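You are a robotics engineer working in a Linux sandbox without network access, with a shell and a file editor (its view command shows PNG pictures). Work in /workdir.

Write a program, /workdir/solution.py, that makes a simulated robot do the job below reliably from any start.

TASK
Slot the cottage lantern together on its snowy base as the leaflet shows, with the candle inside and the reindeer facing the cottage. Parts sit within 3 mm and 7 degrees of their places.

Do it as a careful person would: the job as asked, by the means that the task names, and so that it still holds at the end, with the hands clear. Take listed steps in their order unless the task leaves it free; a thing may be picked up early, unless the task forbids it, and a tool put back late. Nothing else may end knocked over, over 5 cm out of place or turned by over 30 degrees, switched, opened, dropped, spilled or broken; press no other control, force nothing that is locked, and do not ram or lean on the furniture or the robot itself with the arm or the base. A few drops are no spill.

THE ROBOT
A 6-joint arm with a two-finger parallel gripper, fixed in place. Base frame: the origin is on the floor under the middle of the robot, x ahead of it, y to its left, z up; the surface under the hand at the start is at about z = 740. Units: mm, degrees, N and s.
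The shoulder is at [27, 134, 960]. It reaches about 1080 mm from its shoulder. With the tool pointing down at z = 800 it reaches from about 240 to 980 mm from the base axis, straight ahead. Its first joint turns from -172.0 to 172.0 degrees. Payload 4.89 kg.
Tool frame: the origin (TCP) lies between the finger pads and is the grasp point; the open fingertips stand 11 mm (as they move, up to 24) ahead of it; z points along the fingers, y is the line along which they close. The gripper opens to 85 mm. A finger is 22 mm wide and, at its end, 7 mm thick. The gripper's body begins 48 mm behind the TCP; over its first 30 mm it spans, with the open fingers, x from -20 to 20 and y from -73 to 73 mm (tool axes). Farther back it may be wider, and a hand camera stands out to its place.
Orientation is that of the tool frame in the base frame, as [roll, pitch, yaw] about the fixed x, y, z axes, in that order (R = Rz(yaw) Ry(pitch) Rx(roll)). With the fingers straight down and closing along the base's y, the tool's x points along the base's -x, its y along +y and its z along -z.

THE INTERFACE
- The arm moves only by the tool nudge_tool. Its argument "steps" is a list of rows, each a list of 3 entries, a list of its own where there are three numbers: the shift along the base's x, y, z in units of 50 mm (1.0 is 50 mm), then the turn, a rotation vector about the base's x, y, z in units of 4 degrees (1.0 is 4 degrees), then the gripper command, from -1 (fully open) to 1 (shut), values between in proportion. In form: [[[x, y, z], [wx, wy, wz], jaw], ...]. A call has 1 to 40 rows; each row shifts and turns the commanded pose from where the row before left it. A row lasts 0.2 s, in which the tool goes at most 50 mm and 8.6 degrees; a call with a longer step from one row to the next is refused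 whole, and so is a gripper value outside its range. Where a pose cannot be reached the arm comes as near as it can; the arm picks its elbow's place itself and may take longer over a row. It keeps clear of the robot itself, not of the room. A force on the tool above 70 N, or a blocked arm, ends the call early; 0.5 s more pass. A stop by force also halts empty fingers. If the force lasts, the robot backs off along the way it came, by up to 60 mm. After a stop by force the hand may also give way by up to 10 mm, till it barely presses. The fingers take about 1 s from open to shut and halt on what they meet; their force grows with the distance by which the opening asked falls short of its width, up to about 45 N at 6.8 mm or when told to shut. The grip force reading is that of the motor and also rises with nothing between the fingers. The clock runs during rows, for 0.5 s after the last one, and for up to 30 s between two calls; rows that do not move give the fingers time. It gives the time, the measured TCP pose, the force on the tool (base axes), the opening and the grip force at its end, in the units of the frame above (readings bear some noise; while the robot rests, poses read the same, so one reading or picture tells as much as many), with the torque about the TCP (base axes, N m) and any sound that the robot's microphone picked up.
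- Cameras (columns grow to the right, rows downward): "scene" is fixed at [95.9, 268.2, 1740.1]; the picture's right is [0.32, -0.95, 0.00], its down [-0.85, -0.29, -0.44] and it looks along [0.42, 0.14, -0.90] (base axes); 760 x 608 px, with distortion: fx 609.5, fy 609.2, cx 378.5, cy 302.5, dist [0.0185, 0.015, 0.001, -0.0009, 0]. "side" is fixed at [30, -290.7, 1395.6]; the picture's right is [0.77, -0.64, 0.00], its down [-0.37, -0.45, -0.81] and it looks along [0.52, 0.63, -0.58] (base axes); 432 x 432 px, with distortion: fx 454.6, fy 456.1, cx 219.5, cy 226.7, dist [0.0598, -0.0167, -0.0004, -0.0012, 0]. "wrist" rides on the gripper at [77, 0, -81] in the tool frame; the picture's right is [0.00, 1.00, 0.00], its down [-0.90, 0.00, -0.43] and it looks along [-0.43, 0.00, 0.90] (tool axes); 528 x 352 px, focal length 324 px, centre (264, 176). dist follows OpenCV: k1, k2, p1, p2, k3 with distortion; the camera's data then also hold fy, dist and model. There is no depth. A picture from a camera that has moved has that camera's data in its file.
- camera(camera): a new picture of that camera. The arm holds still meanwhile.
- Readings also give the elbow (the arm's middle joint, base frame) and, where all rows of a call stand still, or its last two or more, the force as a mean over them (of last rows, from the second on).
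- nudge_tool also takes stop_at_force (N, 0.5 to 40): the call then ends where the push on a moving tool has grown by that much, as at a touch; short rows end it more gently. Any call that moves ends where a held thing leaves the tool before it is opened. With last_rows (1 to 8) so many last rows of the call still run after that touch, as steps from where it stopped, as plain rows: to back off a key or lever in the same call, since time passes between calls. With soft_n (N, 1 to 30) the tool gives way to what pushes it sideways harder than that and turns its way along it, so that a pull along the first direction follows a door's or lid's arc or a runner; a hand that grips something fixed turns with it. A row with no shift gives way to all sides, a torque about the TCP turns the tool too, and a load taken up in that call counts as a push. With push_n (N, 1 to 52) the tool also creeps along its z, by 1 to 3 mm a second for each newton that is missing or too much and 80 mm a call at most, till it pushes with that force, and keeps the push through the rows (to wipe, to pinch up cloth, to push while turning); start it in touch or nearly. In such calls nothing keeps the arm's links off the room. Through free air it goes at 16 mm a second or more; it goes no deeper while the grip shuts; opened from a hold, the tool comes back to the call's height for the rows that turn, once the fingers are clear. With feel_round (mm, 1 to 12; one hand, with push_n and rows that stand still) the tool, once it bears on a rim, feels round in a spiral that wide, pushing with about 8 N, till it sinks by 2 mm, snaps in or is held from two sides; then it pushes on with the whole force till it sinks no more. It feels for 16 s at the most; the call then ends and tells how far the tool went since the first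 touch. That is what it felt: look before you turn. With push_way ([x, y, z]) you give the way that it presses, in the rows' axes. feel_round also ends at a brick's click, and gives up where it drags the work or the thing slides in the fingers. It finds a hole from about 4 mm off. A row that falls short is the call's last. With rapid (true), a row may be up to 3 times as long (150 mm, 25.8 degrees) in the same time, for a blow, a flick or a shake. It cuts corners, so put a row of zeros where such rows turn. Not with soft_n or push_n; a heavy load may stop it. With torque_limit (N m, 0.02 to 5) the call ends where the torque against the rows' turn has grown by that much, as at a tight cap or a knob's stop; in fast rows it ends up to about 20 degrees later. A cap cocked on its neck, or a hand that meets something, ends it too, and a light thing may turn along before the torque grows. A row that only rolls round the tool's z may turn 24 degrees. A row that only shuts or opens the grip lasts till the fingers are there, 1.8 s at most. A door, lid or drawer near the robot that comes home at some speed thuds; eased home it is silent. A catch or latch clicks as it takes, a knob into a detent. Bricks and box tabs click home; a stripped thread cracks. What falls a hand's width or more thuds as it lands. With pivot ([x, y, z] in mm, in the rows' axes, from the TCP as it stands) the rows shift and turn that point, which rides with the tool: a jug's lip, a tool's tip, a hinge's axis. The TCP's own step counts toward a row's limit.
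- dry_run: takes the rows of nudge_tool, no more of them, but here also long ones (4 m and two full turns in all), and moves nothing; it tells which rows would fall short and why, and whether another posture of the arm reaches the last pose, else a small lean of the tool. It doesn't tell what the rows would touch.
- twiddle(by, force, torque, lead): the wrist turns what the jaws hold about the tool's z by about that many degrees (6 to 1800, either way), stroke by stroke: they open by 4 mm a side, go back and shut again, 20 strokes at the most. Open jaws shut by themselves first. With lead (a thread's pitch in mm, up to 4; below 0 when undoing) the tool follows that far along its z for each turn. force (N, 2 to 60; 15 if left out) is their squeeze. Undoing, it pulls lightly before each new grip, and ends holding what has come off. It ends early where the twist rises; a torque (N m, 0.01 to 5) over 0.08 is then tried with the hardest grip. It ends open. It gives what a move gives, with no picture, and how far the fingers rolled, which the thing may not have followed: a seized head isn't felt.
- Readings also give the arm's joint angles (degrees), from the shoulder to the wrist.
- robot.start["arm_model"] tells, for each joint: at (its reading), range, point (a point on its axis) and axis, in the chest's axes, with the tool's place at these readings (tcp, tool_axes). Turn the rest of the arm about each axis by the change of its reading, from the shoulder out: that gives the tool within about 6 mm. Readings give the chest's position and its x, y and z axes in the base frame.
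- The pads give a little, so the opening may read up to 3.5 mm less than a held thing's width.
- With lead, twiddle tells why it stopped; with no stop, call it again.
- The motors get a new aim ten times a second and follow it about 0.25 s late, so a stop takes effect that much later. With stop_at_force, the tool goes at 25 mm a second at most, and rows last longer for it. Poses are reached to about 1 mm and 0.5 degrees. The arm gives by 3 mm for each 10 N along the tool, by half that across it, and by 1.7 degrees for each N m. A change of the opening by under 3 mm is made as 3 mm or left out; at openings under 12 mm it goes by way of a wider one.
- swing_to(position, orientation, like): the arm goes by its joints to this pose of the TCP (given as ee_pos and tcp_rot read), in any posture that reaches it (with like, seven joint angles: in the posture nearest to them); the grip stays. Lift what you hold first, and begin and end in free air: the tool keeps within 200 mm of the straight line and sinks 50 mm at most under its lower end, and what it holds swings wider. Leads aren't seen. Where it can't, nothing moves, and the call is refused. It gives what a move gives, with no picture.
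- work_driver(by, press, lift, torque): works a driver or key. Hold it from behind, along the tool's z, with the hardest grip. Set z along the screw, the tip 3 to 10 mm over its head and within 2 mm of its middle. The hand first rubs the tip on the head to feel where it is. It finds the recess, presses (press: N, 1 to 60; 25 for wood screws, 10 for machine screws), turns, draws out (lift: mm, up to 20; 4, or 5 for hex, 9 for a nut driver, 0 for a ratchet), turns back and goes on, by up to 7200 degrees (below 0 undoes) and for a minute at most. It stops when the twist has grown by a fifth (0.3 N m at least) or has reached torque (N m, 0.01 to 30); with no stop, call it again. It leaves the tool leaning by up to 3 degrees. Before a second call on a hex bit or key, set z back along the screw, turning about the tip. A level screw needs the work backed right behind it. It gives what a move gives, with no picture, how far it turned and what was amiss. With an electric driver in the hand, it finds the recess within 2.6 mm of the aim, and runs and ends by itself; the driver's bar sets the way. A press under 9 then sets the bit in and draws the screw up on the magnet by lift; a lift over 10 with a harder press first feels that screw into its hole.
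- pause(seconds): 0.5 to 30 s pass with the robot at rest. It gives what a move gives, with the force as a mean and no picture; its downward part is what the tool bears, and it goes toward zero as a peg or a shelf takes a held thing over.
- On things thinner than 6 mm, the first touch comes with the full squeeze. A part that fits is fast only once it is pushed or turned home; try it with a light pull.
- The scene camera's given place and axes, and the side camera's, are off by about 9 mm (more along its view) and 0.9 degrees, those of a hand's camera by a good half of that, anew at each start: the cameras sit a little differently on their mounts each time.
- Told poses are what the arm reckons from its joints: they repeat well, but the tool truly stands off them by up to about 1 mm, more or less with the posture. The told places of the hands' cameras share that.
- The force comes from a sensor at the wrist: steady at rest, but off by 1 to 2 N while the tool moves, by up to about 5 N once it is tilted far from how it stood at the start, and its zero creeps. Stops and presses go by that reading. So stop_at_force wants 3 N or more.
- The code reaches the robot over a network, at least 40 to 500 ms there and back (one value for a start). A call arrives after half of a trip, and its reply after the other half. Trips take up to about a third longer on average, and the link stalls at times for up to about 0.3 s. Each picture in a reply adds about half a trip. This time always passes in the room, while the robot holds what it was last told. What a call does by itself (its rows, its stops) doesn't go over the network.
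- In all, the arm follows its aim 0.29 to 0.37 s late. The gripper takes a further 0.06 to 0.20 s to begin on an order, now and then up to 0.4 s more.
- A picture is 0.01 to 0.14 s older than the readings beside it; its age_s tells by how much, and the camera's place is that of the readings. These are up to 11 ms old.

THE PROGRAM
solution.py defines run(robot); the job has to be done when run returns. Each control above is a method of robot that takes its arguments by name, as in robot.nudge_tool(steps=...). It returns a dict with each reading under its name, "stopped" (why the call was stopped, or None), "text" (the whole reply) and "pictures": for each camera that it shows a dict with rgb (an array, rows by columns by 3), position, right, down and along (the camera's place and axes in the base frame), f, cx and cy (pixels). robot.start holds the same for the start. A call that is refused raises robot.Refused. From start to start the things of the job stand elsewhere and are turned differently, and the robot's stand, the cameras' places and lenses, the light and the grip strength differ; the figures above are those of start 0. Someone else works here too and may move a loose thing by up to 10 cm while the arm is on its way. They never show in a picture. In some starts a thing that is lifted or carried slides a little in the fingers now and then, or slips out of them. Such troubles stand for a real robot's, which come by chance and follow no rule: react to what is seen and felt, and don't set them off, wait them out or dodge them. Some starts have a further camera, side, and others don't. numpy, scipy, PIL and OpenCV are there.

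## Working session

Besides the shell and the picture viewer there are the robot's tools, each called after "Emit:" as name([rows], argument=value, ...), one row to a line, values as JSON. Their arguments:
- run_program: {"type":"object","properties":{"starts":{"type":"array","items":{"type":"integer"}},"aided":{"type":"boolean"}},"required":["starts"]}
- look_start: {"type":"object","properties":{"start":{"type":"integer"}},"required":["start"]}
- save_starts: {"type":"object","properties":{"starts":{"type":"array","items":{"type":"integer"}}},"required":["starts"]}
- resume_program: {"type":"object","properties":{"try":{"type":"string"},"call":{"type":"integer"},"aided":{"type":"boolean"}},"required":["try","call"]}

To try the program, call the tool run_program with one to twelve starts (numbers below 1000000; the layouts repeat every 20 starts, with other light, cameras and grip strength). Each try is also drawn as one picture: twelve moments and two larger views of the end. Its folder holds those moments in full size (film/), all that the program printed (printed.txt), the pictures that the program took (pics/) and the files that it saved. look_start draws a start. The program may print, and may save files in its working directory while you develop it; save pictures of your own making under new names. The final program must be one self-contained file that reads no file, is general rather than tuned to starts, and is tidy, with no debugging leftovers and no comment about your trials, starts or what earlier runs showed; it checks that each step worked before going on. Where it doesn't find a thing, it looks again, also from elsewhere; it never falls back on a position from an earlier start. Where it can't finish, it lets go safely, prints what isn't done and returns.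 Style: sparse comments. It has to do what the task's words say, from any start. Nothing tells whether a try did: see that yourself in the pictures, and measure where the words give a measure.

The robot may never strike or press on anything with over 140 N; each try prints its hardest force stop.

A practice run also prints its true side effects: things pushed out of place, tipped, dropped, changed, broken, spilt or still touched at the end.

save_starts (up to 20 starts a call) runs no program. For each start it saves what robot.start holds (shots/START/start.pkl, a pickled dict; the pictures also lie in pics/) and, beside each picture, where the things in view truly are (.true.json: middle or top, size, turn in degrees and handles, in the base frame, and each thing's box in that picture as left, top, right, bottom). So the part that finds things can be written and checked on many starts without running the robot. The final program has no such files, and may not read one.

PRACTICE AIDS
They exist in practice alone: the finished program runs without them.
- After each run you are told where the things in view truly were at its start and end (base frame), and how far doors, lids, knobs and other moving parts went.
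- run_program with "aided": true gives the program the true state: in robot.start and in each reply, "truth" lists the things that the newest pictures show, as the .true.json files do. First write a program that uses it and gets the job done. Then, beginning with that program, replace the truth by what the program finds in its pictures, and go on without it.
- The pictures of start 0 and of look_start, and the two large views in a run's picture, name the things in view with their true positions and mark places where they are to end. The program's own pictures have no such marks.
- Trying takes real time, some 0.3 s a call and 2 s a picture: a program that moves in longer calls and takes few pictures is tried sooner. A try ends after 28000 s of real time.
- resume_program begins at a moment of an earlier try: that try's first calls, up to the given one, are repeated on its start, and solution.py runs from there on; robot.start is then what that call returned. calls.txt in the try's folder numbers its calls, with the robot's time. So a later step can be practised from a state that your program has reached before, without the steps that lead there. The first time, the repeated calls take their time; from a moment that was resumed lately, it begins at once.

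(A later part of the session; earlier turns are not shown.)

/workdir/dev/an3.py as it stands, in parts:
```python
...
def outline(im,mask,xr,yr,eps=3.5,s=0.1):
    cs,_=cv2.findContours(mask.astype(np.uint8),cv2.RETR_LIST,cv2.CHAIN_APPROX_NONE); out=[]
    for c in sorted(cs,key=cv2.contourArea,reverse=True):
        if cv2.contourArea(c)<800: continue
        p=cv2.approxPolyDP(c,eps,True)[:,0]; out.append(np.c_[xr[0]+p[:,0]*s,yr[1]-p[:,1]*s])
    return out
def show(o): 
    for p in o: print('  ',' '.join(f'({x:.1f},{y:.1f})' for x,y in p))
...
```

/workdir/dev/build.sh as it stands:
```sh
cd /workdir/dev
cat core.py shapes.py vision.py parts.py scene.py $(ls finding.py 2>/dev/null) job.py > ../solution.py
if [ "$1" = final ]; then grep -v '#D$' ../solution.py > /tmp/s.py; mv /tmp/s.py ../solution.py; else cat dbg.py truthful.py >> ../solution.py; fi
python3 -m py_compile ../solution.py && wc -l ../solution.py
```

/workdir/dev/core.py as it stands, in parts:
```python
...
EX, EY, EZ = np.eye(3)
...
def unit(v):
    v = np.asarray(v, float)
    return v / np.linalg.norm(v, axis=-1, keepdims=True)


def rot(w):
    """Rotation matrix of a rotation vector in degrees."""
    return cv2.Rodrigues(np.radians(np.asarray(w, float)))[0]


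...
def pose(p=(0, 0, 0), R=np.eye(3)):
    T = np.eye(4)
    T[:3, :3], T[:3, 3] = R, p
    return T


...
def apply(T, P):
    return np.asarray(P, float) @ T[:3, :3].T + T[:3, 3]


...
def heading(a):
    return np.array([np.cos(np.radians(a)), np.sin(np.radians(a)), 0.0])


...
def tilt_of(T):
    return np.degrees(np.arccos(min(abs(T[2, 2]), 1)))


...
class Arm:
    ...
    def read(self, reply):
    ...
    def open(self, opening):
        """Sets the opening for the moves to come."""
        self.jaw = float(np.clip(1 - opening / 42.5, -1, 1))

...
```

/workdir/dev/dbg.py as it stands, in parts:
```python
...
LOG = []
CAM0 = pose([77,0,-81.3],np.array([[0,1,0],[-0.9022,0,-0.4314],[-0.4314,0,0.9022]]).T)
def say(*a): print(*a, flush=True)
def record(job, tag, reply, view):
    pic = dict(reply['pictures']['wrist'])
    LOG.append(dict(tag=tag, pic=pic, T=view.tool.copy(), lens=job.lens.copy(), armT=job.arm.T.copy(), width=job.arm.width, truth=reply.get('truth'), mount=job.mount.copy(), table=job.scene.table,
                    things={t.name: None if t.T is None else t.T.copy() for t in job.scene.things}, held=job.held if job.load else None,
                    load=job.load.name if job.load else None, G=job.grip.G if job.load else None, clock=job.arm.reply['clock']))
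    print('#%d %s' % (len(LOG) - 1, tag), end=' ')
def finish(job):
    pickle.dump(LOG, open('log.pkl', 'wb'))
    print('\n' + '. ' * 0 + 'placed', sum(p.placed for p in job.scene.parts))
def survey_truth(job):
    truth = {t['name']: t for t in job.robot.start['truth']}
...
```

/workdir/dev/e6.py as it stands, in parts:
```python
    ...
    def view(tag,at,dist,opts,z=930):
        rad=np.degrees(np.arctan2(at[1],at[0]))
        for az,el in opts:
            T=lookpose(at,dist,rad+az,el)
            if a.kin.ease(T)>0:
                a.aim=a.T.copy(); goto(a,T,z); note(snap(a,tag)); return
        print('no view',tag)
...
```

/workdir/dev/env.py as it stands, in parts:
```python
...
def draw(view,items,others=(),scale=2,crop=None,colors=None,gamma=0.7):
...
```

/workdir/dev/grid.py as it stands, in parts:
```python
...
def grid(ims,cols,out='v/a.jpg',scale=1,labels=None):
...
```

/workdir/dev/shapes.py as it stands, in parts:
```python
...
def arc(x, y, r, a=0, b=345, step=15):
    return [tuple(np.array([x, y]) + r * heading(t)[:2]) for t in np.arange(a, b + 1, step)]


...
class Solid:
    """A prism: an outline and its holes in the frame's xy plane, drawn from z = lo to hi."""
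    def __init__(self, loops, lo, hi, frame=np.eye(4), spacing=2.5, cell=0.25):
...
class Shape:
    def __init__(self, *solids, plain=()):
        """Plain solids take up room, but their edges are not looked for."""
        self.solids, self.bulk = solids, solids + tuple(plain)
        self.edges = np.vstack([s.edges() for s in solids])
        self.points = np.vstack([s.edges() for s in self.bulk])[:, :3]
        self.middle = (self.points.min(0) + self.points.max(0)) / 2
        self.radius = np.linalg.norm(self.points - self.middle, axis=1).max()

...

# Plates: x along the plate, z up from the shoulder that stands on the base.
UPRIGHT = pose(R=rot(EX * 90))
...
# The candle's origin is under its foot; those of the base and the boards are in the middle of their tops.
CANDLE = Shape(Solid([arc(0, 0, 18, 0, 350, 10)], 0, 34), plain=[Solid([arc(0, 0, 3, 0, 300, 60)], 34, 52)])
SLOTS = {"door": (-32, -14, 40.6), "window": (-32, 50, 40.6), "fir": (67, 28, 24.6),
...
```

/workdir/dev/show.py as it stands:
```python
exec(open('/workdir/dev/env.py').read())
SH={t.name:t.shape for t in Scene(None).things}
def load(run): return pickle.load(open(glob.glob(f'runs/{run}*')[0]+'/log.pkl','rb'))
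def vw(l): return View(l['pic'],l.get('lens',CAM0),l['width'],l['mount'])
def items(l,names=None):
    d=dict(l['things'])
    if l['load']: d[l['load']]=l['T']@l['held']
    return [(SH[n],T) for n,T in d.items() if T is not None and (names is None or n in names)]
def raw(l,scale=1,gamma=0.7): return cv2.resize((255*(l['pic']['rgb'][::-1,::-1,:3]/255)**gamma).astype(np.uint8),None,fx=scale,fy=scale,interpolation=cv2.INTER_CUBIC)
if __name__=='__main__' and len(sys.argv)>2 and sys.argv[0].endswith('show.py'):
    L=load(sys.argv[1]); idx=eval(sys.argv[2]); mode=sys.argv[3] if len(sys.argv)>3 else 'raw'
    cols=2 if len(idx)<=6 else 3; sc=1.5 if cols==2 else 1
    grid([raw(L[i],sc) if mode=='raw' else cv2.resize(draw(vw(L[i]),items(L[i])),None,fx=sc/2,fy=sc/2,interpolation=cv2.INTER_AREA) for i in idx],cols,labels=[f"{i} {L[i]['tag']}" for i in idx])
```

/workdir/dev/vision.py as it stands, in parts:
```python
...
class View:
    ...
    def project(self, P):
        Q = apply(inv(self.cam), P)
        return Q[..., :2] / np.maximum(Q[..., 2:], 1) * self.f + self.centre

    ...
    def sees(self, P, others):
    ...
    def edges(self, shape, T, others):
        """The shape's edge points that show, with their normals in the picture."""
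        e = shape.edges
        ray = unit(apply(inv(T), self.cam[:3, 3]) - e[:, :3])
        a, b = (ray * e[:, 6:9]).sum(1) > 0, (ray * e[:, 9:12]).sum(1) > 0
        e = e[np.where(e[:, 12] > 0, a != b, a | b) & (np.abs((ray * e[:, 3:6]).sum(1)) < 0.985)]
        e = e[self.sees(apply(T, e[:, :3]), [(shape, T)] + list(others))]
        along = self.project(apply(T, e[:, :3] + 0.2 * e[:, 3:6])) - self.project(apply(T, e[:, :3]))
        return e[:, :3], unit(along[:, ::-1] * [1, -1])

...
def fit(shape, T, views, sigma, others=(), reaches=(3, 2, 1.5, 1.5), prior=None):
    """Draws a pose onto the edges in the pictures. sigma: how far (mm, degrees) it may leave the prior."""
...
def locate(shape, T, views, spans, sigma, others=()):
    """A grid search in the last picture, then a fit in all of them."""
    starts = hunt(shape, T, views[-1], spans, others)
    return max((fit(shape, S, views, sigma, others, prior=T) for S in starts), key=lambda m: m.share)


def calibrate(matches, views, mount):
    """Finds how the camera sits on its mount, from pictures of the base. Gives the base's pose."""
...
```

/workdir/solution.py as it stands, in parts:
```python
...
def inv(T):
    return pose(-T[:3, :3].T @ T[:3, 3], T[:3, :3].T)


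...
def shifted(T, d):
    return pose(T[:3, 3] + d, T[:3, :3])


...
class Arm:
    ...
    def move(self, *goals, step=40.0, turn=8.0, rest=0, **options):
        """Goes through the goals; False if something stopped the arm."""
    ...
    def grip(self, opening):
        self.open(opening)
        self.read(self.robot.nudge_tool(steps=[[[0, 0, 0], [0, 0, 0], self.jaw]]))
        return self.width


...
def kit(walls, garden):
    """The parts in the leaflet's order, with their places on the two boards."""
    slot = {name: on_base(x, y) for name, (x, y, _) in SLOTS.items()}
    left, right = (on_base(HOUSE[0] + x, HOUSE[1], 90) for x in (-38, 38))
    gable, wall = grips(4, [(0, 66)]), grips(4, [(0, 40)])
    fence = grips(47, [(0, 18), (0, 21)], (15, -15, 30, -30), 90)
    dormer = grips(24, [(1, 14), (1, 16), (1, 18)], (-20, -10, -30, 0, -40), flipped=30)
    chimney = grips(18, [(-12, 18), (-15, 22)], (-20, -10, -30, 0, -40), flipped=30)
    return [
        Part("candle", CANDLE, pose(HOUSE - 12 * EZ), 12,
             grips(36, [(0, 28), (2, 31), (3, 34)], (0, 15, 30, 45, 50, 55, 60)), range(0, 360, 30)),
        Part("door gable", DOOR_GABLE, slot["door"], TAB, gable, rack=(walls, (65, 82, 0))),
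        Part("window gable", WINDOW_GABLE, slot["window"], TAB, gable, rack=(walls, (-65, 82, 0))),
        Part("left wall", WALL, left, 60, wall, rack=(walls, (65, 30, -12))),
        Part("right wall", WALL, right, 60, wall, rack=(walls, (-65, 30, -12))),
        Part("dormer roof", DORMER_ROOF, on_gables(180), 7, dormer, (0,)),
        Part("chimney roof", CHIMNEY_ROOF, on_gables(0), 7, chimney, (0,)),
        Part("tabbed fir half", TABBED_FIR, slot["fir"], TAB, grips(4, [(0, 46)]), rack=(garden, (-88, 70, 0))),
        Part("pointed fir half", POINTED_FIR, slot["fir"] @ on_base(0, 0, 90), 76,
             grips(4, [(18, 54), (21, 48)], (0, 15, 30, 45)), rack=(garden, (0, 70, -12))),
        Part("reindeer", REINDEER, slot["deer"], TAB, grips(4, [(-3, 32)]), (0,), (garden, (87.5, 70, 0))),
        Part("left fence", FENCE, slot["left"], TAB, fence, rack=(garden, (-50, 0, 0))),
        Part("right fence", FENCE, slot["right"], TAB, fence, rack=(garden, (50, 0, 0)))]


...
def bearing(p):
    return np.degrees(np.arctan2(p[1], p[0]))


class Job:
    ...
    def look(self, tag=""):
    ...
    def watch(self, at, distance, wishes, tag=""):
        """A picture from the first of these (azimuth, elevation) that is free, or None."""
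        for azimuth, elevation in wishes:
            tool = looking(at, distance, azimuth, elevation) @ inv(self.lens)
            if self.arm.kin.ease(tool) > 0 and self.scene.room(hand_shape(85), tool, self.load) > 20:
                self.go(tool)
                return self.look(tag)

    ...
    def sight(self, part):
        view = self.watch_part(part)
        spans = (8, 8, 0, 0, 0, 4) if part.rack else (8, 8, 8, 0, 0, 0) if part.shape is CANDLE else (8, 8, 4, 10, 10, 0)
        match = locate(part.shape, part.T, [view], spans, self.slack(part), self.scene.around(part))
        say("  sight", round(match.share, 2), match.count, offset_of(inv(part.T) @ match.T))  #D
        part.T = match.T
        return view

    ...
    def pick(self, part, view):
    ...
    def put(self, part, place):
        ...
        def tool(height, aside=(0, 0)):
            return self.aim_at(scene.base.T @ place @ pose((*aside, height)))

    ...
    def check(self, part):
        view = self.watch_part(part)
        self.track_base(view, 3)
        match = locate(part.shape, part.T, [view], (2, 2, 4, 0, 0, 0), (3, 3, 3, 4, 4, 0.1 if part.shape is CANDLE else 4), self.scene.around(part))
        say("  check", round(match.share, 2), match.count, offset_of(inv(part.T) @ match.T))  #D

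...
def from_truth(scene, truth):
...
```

View /workdir/v/a.jpg

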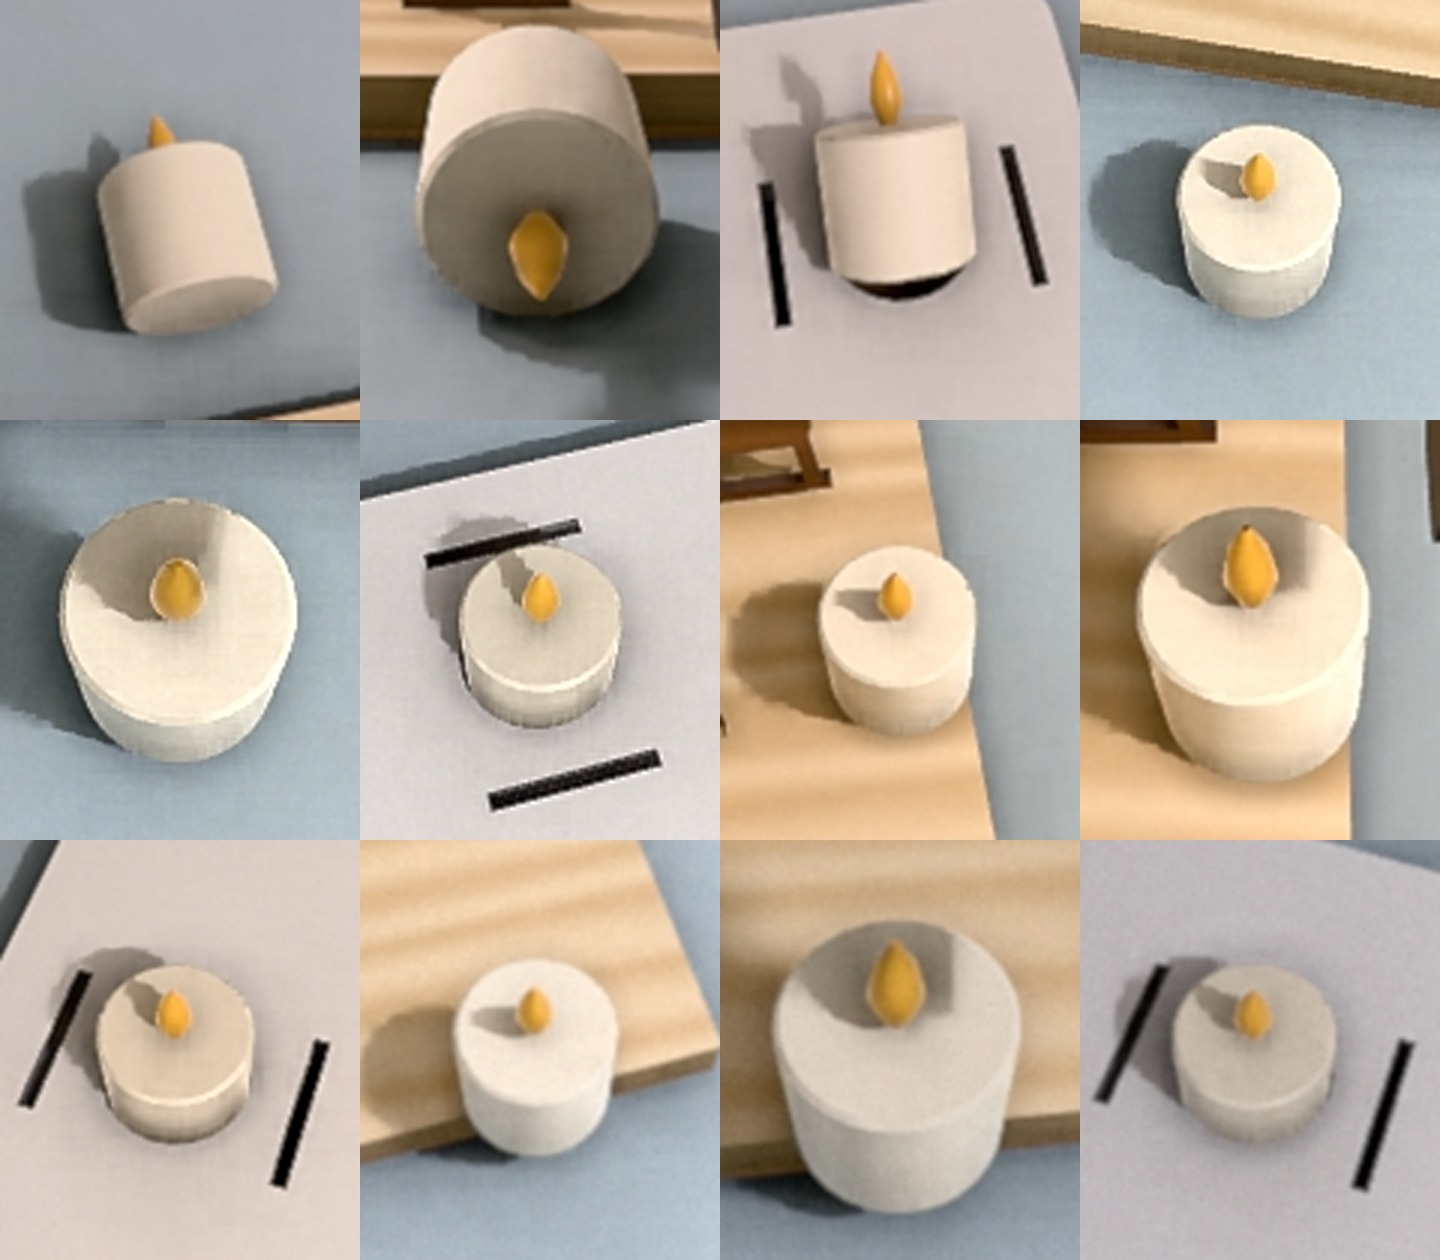

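```bash
cd /workdir; sed -n 1,40p runs/011_start1/printed.txt | cut -c1-220; python3 - <<'EOF'
exec(open('/workdir/dev/show.py').read())
L=load('011_start1')
for i,l in enumerate(L[:22]):
    t=[t for t in l['truth'] or [] if 'candle' in t['name']]
    print(i,l['tag'],t and (t[0]['centre'],t[0]['tilt'],t[0]['yaw']))
EOF
```

```text
#0 survey #1 survey #2 survey #3 survey #4 base cal 0.91
#5 base cal 0.91
#6 base cal 0.86
#7 base cal 0.84
#8 base cal 0.92
mount [ 2.7 -3.4 -3.   0.3  0.4  0.4] base [ 539.4  192.8  756.3    0.2   -0.2 -152. ]
candle
#9 candle   sight 0.98 81 [ 0.3  2.5  0.7  1.9 -0.3  1.2]
#10 above candle   near 0.74 160 [ 0.4 -0.4 -0.2 -0.6 -0.4  0.2] tilts 33 55
  grip 35.6 force [0.  1.2 1. ] err [ 0.2  0.3  0.5 -0.1  0.  -0. ]
#11 gripped candle   lift True None 35.6 [-0.3  0.8  0.2]
#12 high candle   load 0.79 66 [ 0.3 -0.  -3.5 -0.   0.4  0. ]
  base 0.79 173 [-0.6 -0.2 -0.  -0.  -0.   0. ]
#13 low candle   load 0.92 37 [-4.   0.2 -2.4 -0.1  6.2  0. ]
  base 0.92 139 [ 0.3  0.  -0.1  0.  -0.  -0.1]
  seat (0, 0) [ 0.1 -0.2 16.6 -0.3 -0.2 -0.2] -> [ 0.  -0.2  5.4 -0.3 -0.2 -0.2] F [-0.2 -0.8  0.1] stopped in row 14: t
#14 candle   base 0.86 432 [ 0.6  0.3  0.1 -0.  -0.   0.1]
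  check 0.51 61 [ 2.2 -0.2  1.4  0.4  0.8  0. ]
door gable
#15 door gable   sight 0.84 555 [ 0.1  0.8 -0.3 -0.5  0.1 -0. ]
#16 above door gable   near 0.83 1067 [ 0.  -0.5  0.6  0.4 -0.  -0.1] tilts 0 0
  grip 3.9 force [-1.4  0.4  0.6] err [ 0.2 -0.1 -0.8 -0.1 -0.2 -0.3]
#17 gripped door gable   lift True None 3.9 [0.1 0.3 0.8]
#18 high door gable   load 0.68 437 [-0.   0.   0.   0.1 -0.1  0. ]
  base 0.84 361 [-0.4 -0.4  0.3 -0.   0.  -0.1]
#19 low door gable   load 0.86 392 [ 0.  -0.  -0.   0.1 -0.1  0.1]
  base 0.89 319 [ 0.2  0.1 -0.  -0.  -0.  -0. ]
  seat (0, 0) [ 0.5  0.3 14.8  0.   0.1  0.3] -> [ 0.6  0.2 -0.4  0.   0.1  0.3] F [0.4 0.2 0.9] stopped in row 18: t
#20 door gable   base 0.97 383 [-0.2  0.2 -0.1  0.   0.   0. ]
  check 0.83 566 [ 0.1 -0.7 -1.3  0.5  0.   0.5]
window gable
#21 window gable   sight 0.83 550 [ 0.4  1.  -0.3 -0.4  0.   0. ]
#22 above window gable   near 0.82 1110 [ 0.  -0.5  0.4  0.2 -0.  -0.1] tilts 0 0
  grip 3.9 force [0.2 0.2 1.1] err [ 0.4  0.1 -1.1  0.1 -0.3  0.1]
#23 gripped window gable   lift True None 3.9 [0.7 0.3 0.7]
#24 high window gable   load 0.79 488 [ 0.2 -0.3 -3.4 -0.1  0.1 -0.2]
  base 0.91 408 [ 0.1  0.4 -0.1  0.   0.   0. ]
#25 low window gable   load 0.77 488 [ 0.1 -0.1 -8.9 -0.1  0.   0.2]
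  base 0.69 255 [ 0.2 -0.2 -0.3  0.  -0.   0. ]
  seat (0, 0) [ 0.2  0.3 14.7 -0.2 -0.2  0.3] -> [-0.1 -0.1 -1.3 -0.1 -0.   0.2] F [-0.3  0.   2.7] 
0 survey ([764.0, -147.0, 758.0], 90, -89.0)
1 survey ([764.0, -147.0, 758.0], 90, -89.0)
2 survey ([764.0, -147.0, 758.0], 90, -89.0)
3 survey ([764.0, -147.0, 758.0], 90, -89.0)
4 base ([764.0, -147.0, 758.0], 90, -89.0)
5 base ([764.0, -147.0, 758.0], 90, -89.0)
6 base ([764.0, -147.0, 758.0], 90, -89.0)
7 base ([764.0, -147.0, 758.0], 90, -89.0)
8 base ([764.0, -147.0, 758.0], 90, -89.0)
9 candle ([764.0, -147.0, 758.0], 90, -89.0)
10 above candle ([764.0, -147.0, 758.0], 90, -89.0)
11 gripped candle ([764.0, -148.0, 758.0], 90, -90.0)
12 high candle ([575.0, 191.0, 880.0], 1, 20.0)
13 low candle ([575.0, 192.0, 793.0], 2, 19.0)
14 candle ([587.0, 198.0, 773.0], 53, 17.0)
15 door gable ([587.0, 198.0, 773.0], 53, 17.0)
16 above door gable ([587.0, 198.0, 773.0], 53, 17.0)
17 gripped door gable ([587.0, 198.0, 773.0], 53, 17.0)
18 high door gable ([587.0, 198.0, 773.0], 53, 17.0)
19 low door gable ([587.0, 198.0, 773.0], 53, 17.0)
20 door gable ([587.0, 198.0, 773.0], 53, 17.0)
21 window gable ([587.0, 198.0, 773.0], 53, 17.0)
```

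```bash
cd /workdir; cat > /tmp/sub.py <<'EOF'
def sub(f,a,b):
    f='/workdir/dev/'+f
    s=open(f).read(); assert s.count(a)==1,(f,a,s.count(a)); open(f,'w').write(s.replace(a,b))
EOF
python3 - <<'EOF'
exec(open('/tmp/sub.py').read())
sub('shapes.py','''    def __init__(self, *solids, plain=()):
        """Plain solids take up room, but their edges are not looked for."""
        self.solids, self.bulk = solids, solids + tuple(plain)
        self.edges = np.vstack([s.edges() for s in solids])
''','''    def __init__(self, *solids, plain=(), edges=None):
        """Plain solids take up room, but their edges are not looked for."""
        self.solids, self.bulk = solids, solids + tuple(plain)
        self.edges = np.vstack([s.edges() for s in solids]) if edges is None else edges
''')
sub('shapes.py','''# Plates: x along''','''def turned(profile, step):
    """The edges of a round body with this (radius, z) profile; they show only on its outline."""
    P = np.array([(r, 0, z) for r, z in profile], float)
    sides = np.diff(P, axis=0)
    normals, out = np.cross(EY, unit(sides)), []
    for i, (p, side, n) in enumerate(zip(P, sides, normals)):
        if i and p[0] > 10:
            out.append(np.r_[p, EY, n, normals[i - 1]])
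        count = round(abs(side[2]) / 1.5 - 0.3)
        for k in range(count):
            out.append(np.r_[p + side * (k + 0.5) / count, unit(side), rot(EZ * step / 2) @ n, rot(-EZ * step / 2) @ n])
    out = np.reshape(out, (-1, 4, 3))
    return np.array([np.r_[(e @ rot(EZ * a).T).ravel(), 1] for a in np.arange(0, 360, step) for e in out])


# Plates: x along''')
sub('shapes.py','''CANDLE = Shape(Solid([arc(0, 0, 18, 0, 350, 10)], 0, 34), plain=[Solid([arc(0, 0, 3, 0, 300, 60)], 34, 52)])''',
'''WAX = [(0, 0), (17, 0), (18, 1), (18, 33), (17, 34), (0, 34)]
FLAME = [(1.5, 34), (3.3, 38), (3.8, 41), (2.8, 46), (0.5, 52)]
CANDLE = Shape(Solid([arc(0, 0, 17.6, 0, 350, 10)], 0.4, 33.6),
               plain=[Solid([arc(0, 0, 18)], 0, 34), Solid([arc(0, 0, 3, 0, 300, 60)], 34, 52)],
               edges=np.vstack([turned(WAX, 6), turned(FLAME, 10)]))''')
EOF
cat > dev/c2.py <<'EOF'
exec(open('/workdir/dev/show.py').read())
np.set_printoptions(precision=2)
ims=[]
for run,idx in (('011_start1',[9,10,14,12]),('011_start4',None),('011_start5',None)):
    L=load(run)
    if idx is None: idx=[i for i,l in enumerate(L) if l['tag'] in('candle','above candle')][:2]
    for i in idx:
        l=L[i]; v=vw(l); T=l['things']['candle'] if not l['load'] else l['T']@l['held']
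        t=[t for t in l['truth'] if 'candle' in t['name']][0]
        if i==14 and run.endswith('1'):
            best=max((fit(CANDLE,pose(np.array(t['centre'])+[0,0,2]-26*(R:=rot(heading(a)*53))[:,2],R),[v],[5,5,5,9,9,.1],reaches=(8,5,3,2,1.5)) for a in range(0,360,20)),key=lambda m:m.share); T=best.T
        m=locate(CANDLE,T,[v],(5,5,3,0,0,0),[5,5,3,5,5,.1])
        print(run,i,round(m.share,2),m.count,apply(m.T,[0,0,26]),round(tilt_of(m.T),1),t['centre'],t['tilt'])
        c=v.project(apply(m.T,CANDLE.middle)).astype(int)
        x,y=np.clip(c-[50,60],0,v.size-[100,120]); im=draw(v,[(CANDLE,m.T)],scale=4,gamma=0.9)[::-1,::-1]
        ims.append(im[4*y:4*y+480,4*x:4*x+400][::-1,::-1])
grid(ims,4)
EOF
python3 dev/c2.py
```

```text
011_start1 9 0.97 116 [ 763.81 -146.96  758.73] 88.0 [764.0, -147.0, 758.0] 90
011_start1 10 0.86 124 [ 763.05 -147.55  757.96] 89.3 [764.0, -147.0, 758.0] 90
011_start1 14 0.98 122 [586.91 197.19 773.36] 53.0 [587.0, 198.0, 773.0] 53
011_start1 12 0.66 112 [576.33 191.38 879.04] 1.2 [575.0, 191.0, 880.0] 1
011_start4 9 0.97 120 [363.38  54.83 765.62] 0.2 [363.0, 55.0, 766.0] 0
011_start4 10 0.98 112 [363.07  54.68 766.67] 0.3 [363.0, 55.0, 766.0] 0
011_start5 9 0.9 124 [558.72 -89.15 780.08] 0.5 [559.0, -89.0, 781.0] 0
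011_start5 10 0.89 124 [558.54 -89.11 780.55] 0.7 [559.0, -89.0, 781.0] 0
```

View /workdir/v/a.jpg

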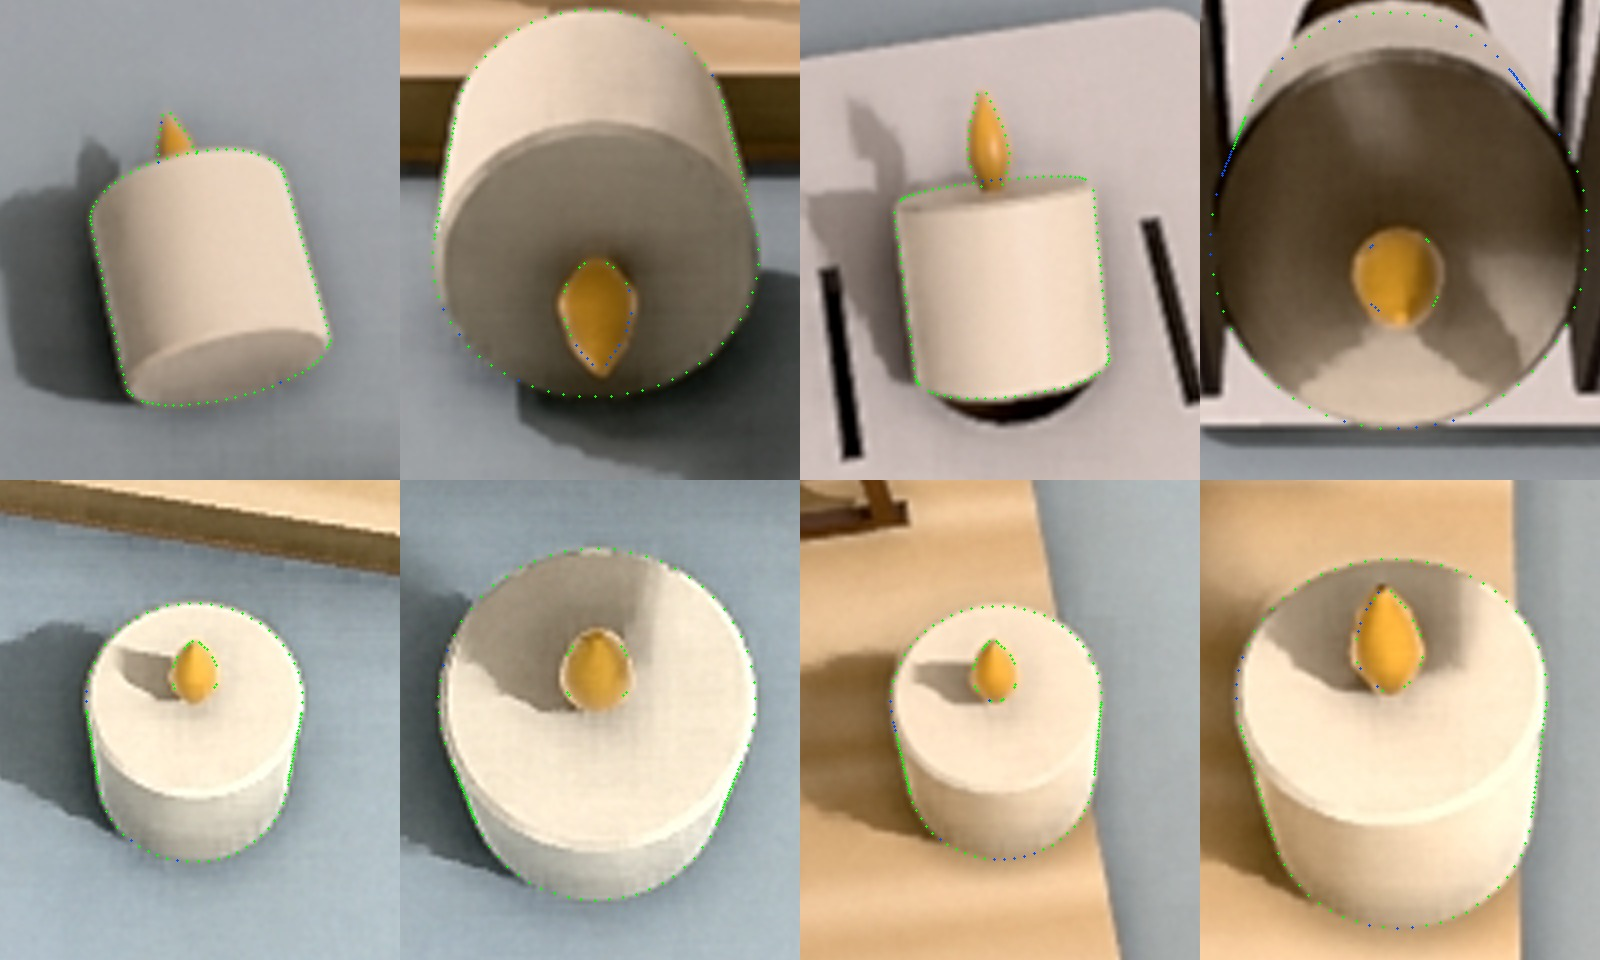

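```bash
cd /workdir; python3 - <<'EOF'
exec(open('/tmp/sub.py').read())
sub('shapes.py','FLAME = [(1.5, 34), (3.3, 38), (3.8, 41), (2.8, 46), (0.5, 52)]','FLAME = [(1.5, 34), (3.6, 38), (4.2, 41), (3.1, 46), (0.6, 52)]')
sub('vision.py','''        e = e[self.sees(apply(T, e[:, :3]), [(shape, T)] + list(others))]
''','''        e = e[self.sees(apply(T, e[:, :3]), [(shape, T)] + list(others))]
        e = e[np.unique(np.round(self.project(apply(T, e[:, :3])) / 1.5) @ [1, 1000], return_index=True)[1]]
''')
sub('dbg.py','''def say(*a): print(*a, flush=True)''','''OUT = open('log.txt', 'w') if __name__ != '__main__' else None
def say(*a, **k): print(*a, flush=True, file=OUT, **k)''')
sub('dbg.py','''    print('#%d %s' % (len(LOG) - 1, tag), end=' ')''','''    say('#%d %.0fs %s' % (len(LOG) - 1, reply.get('clock') or job.arm.reply['clock'], tag), end=' ')''')
sub('dbg.py','''    print('\\n' + '. ' * 0 + 'placed', sum''','''    print('placed', sum''')
EOF
cat > dev/x2.py <<'EOF'

def true_of(part, truth, c):
    n=part.name; key=n.split()[-1] if 'roof' not in n and 'gable' not in n and 'fir' not in n else n
    tr=sorted([t for t in truth if key in t['name']],key=lambda t:np.linalg.norm(t['centre']-c))
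    return tr[0] if tr else None
_tl=Job.track_load
def track_load(self, view, search=True):
    part=self.load; before=self.held.copy()
    _tl(self, view, search)
    if self.grip.width<10 or part.shape is CANDLE:
        T=view.tool@before; c=apply(T,part.shape.middle); t=true_of(part,LOG[-1]['truth'],c)
        e=t['centre']-c
        say('  true slide',e)
        if np.linalg.norm(e)>2.2: T=shifted(T,EZ*e[2])
        part.T=T; self.held=inv(view.tool)@T
Job.track_load=track_load
_mv=Arm.move
class Dropped(Exception): pass
def mv(self,*a,**k):
    ok=_mv(self,*a,**k)
    if self.stopped and 'left the tool' in self.stopped: raise Dropped()
    return ok
Arm.move=mv
def build(self):
    truth = survey_truth(self); from_truth(self.scene, truth); self.calibrate(); from_truth(self.scene, truth)
    gone=set(); P={p.name:p for p in self.scene.parts}
    for part in self.scene.parts:
        if ('wall' in part.name or part.is_roof) and gone&{'door gable','window gable'} or 'pointed' in part.name and 'tabbed fir half' in gone: continue
        say('\n'+part.name)
        try:
            from_truth(self.scene, LOG[-1]['truth'] if len(LOG[-1]['truth'])==15 and not gone else truth)
            place=self.pick(part,self.sight(part)); self.put(part,place); self.check(part)
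        except Dropped:
            g=[l for l in LOG if l['tag'].startswith('gripped')][-1]
            T=self.arm.T@self.held; c=apply(T,part.shape.middle)
            say('DROP',part.name,'after',round(self.arm.reply['clock']-g['clock'],1),'s at',c,'from',apply(g['T']@g['held'],part.shape.middle),'width',self.arm.width,self.arm.reply['text'][:150])
            self.load=None; self.arm.read(self.robot.pause(seconds=1)); self.arm.aim=self.arm.T.copy(); self.arm.open(85)
            for az in (0,60,-60): self.watch(np.r_[c[:2],750],300,[(bearing(c)+az,75),(bearing(c)+az,60),(bearing(c),50)],'dropped '+part.name)
            t=true_of(part,LOG[-1]['truth'],c); say('LANDED',t); print('drop',part.name,t and (t['centre'],t['tilt']))
            gone.add(part.name); part.placed=False
        except Trouble as e:
            say('TROUBLE',e); print('trouble',part.name,e); self.look('trouble')
            if self.load: return
            gone.add(part.name); self.arm.grip(30); self.arm.move(shifted(self.arm.aim,80*EZ))
Job.build=build
EOF
bash dev/build.sh; cat dev/x2.py >> solution.py
```

```text
1059 ../solution.py
```

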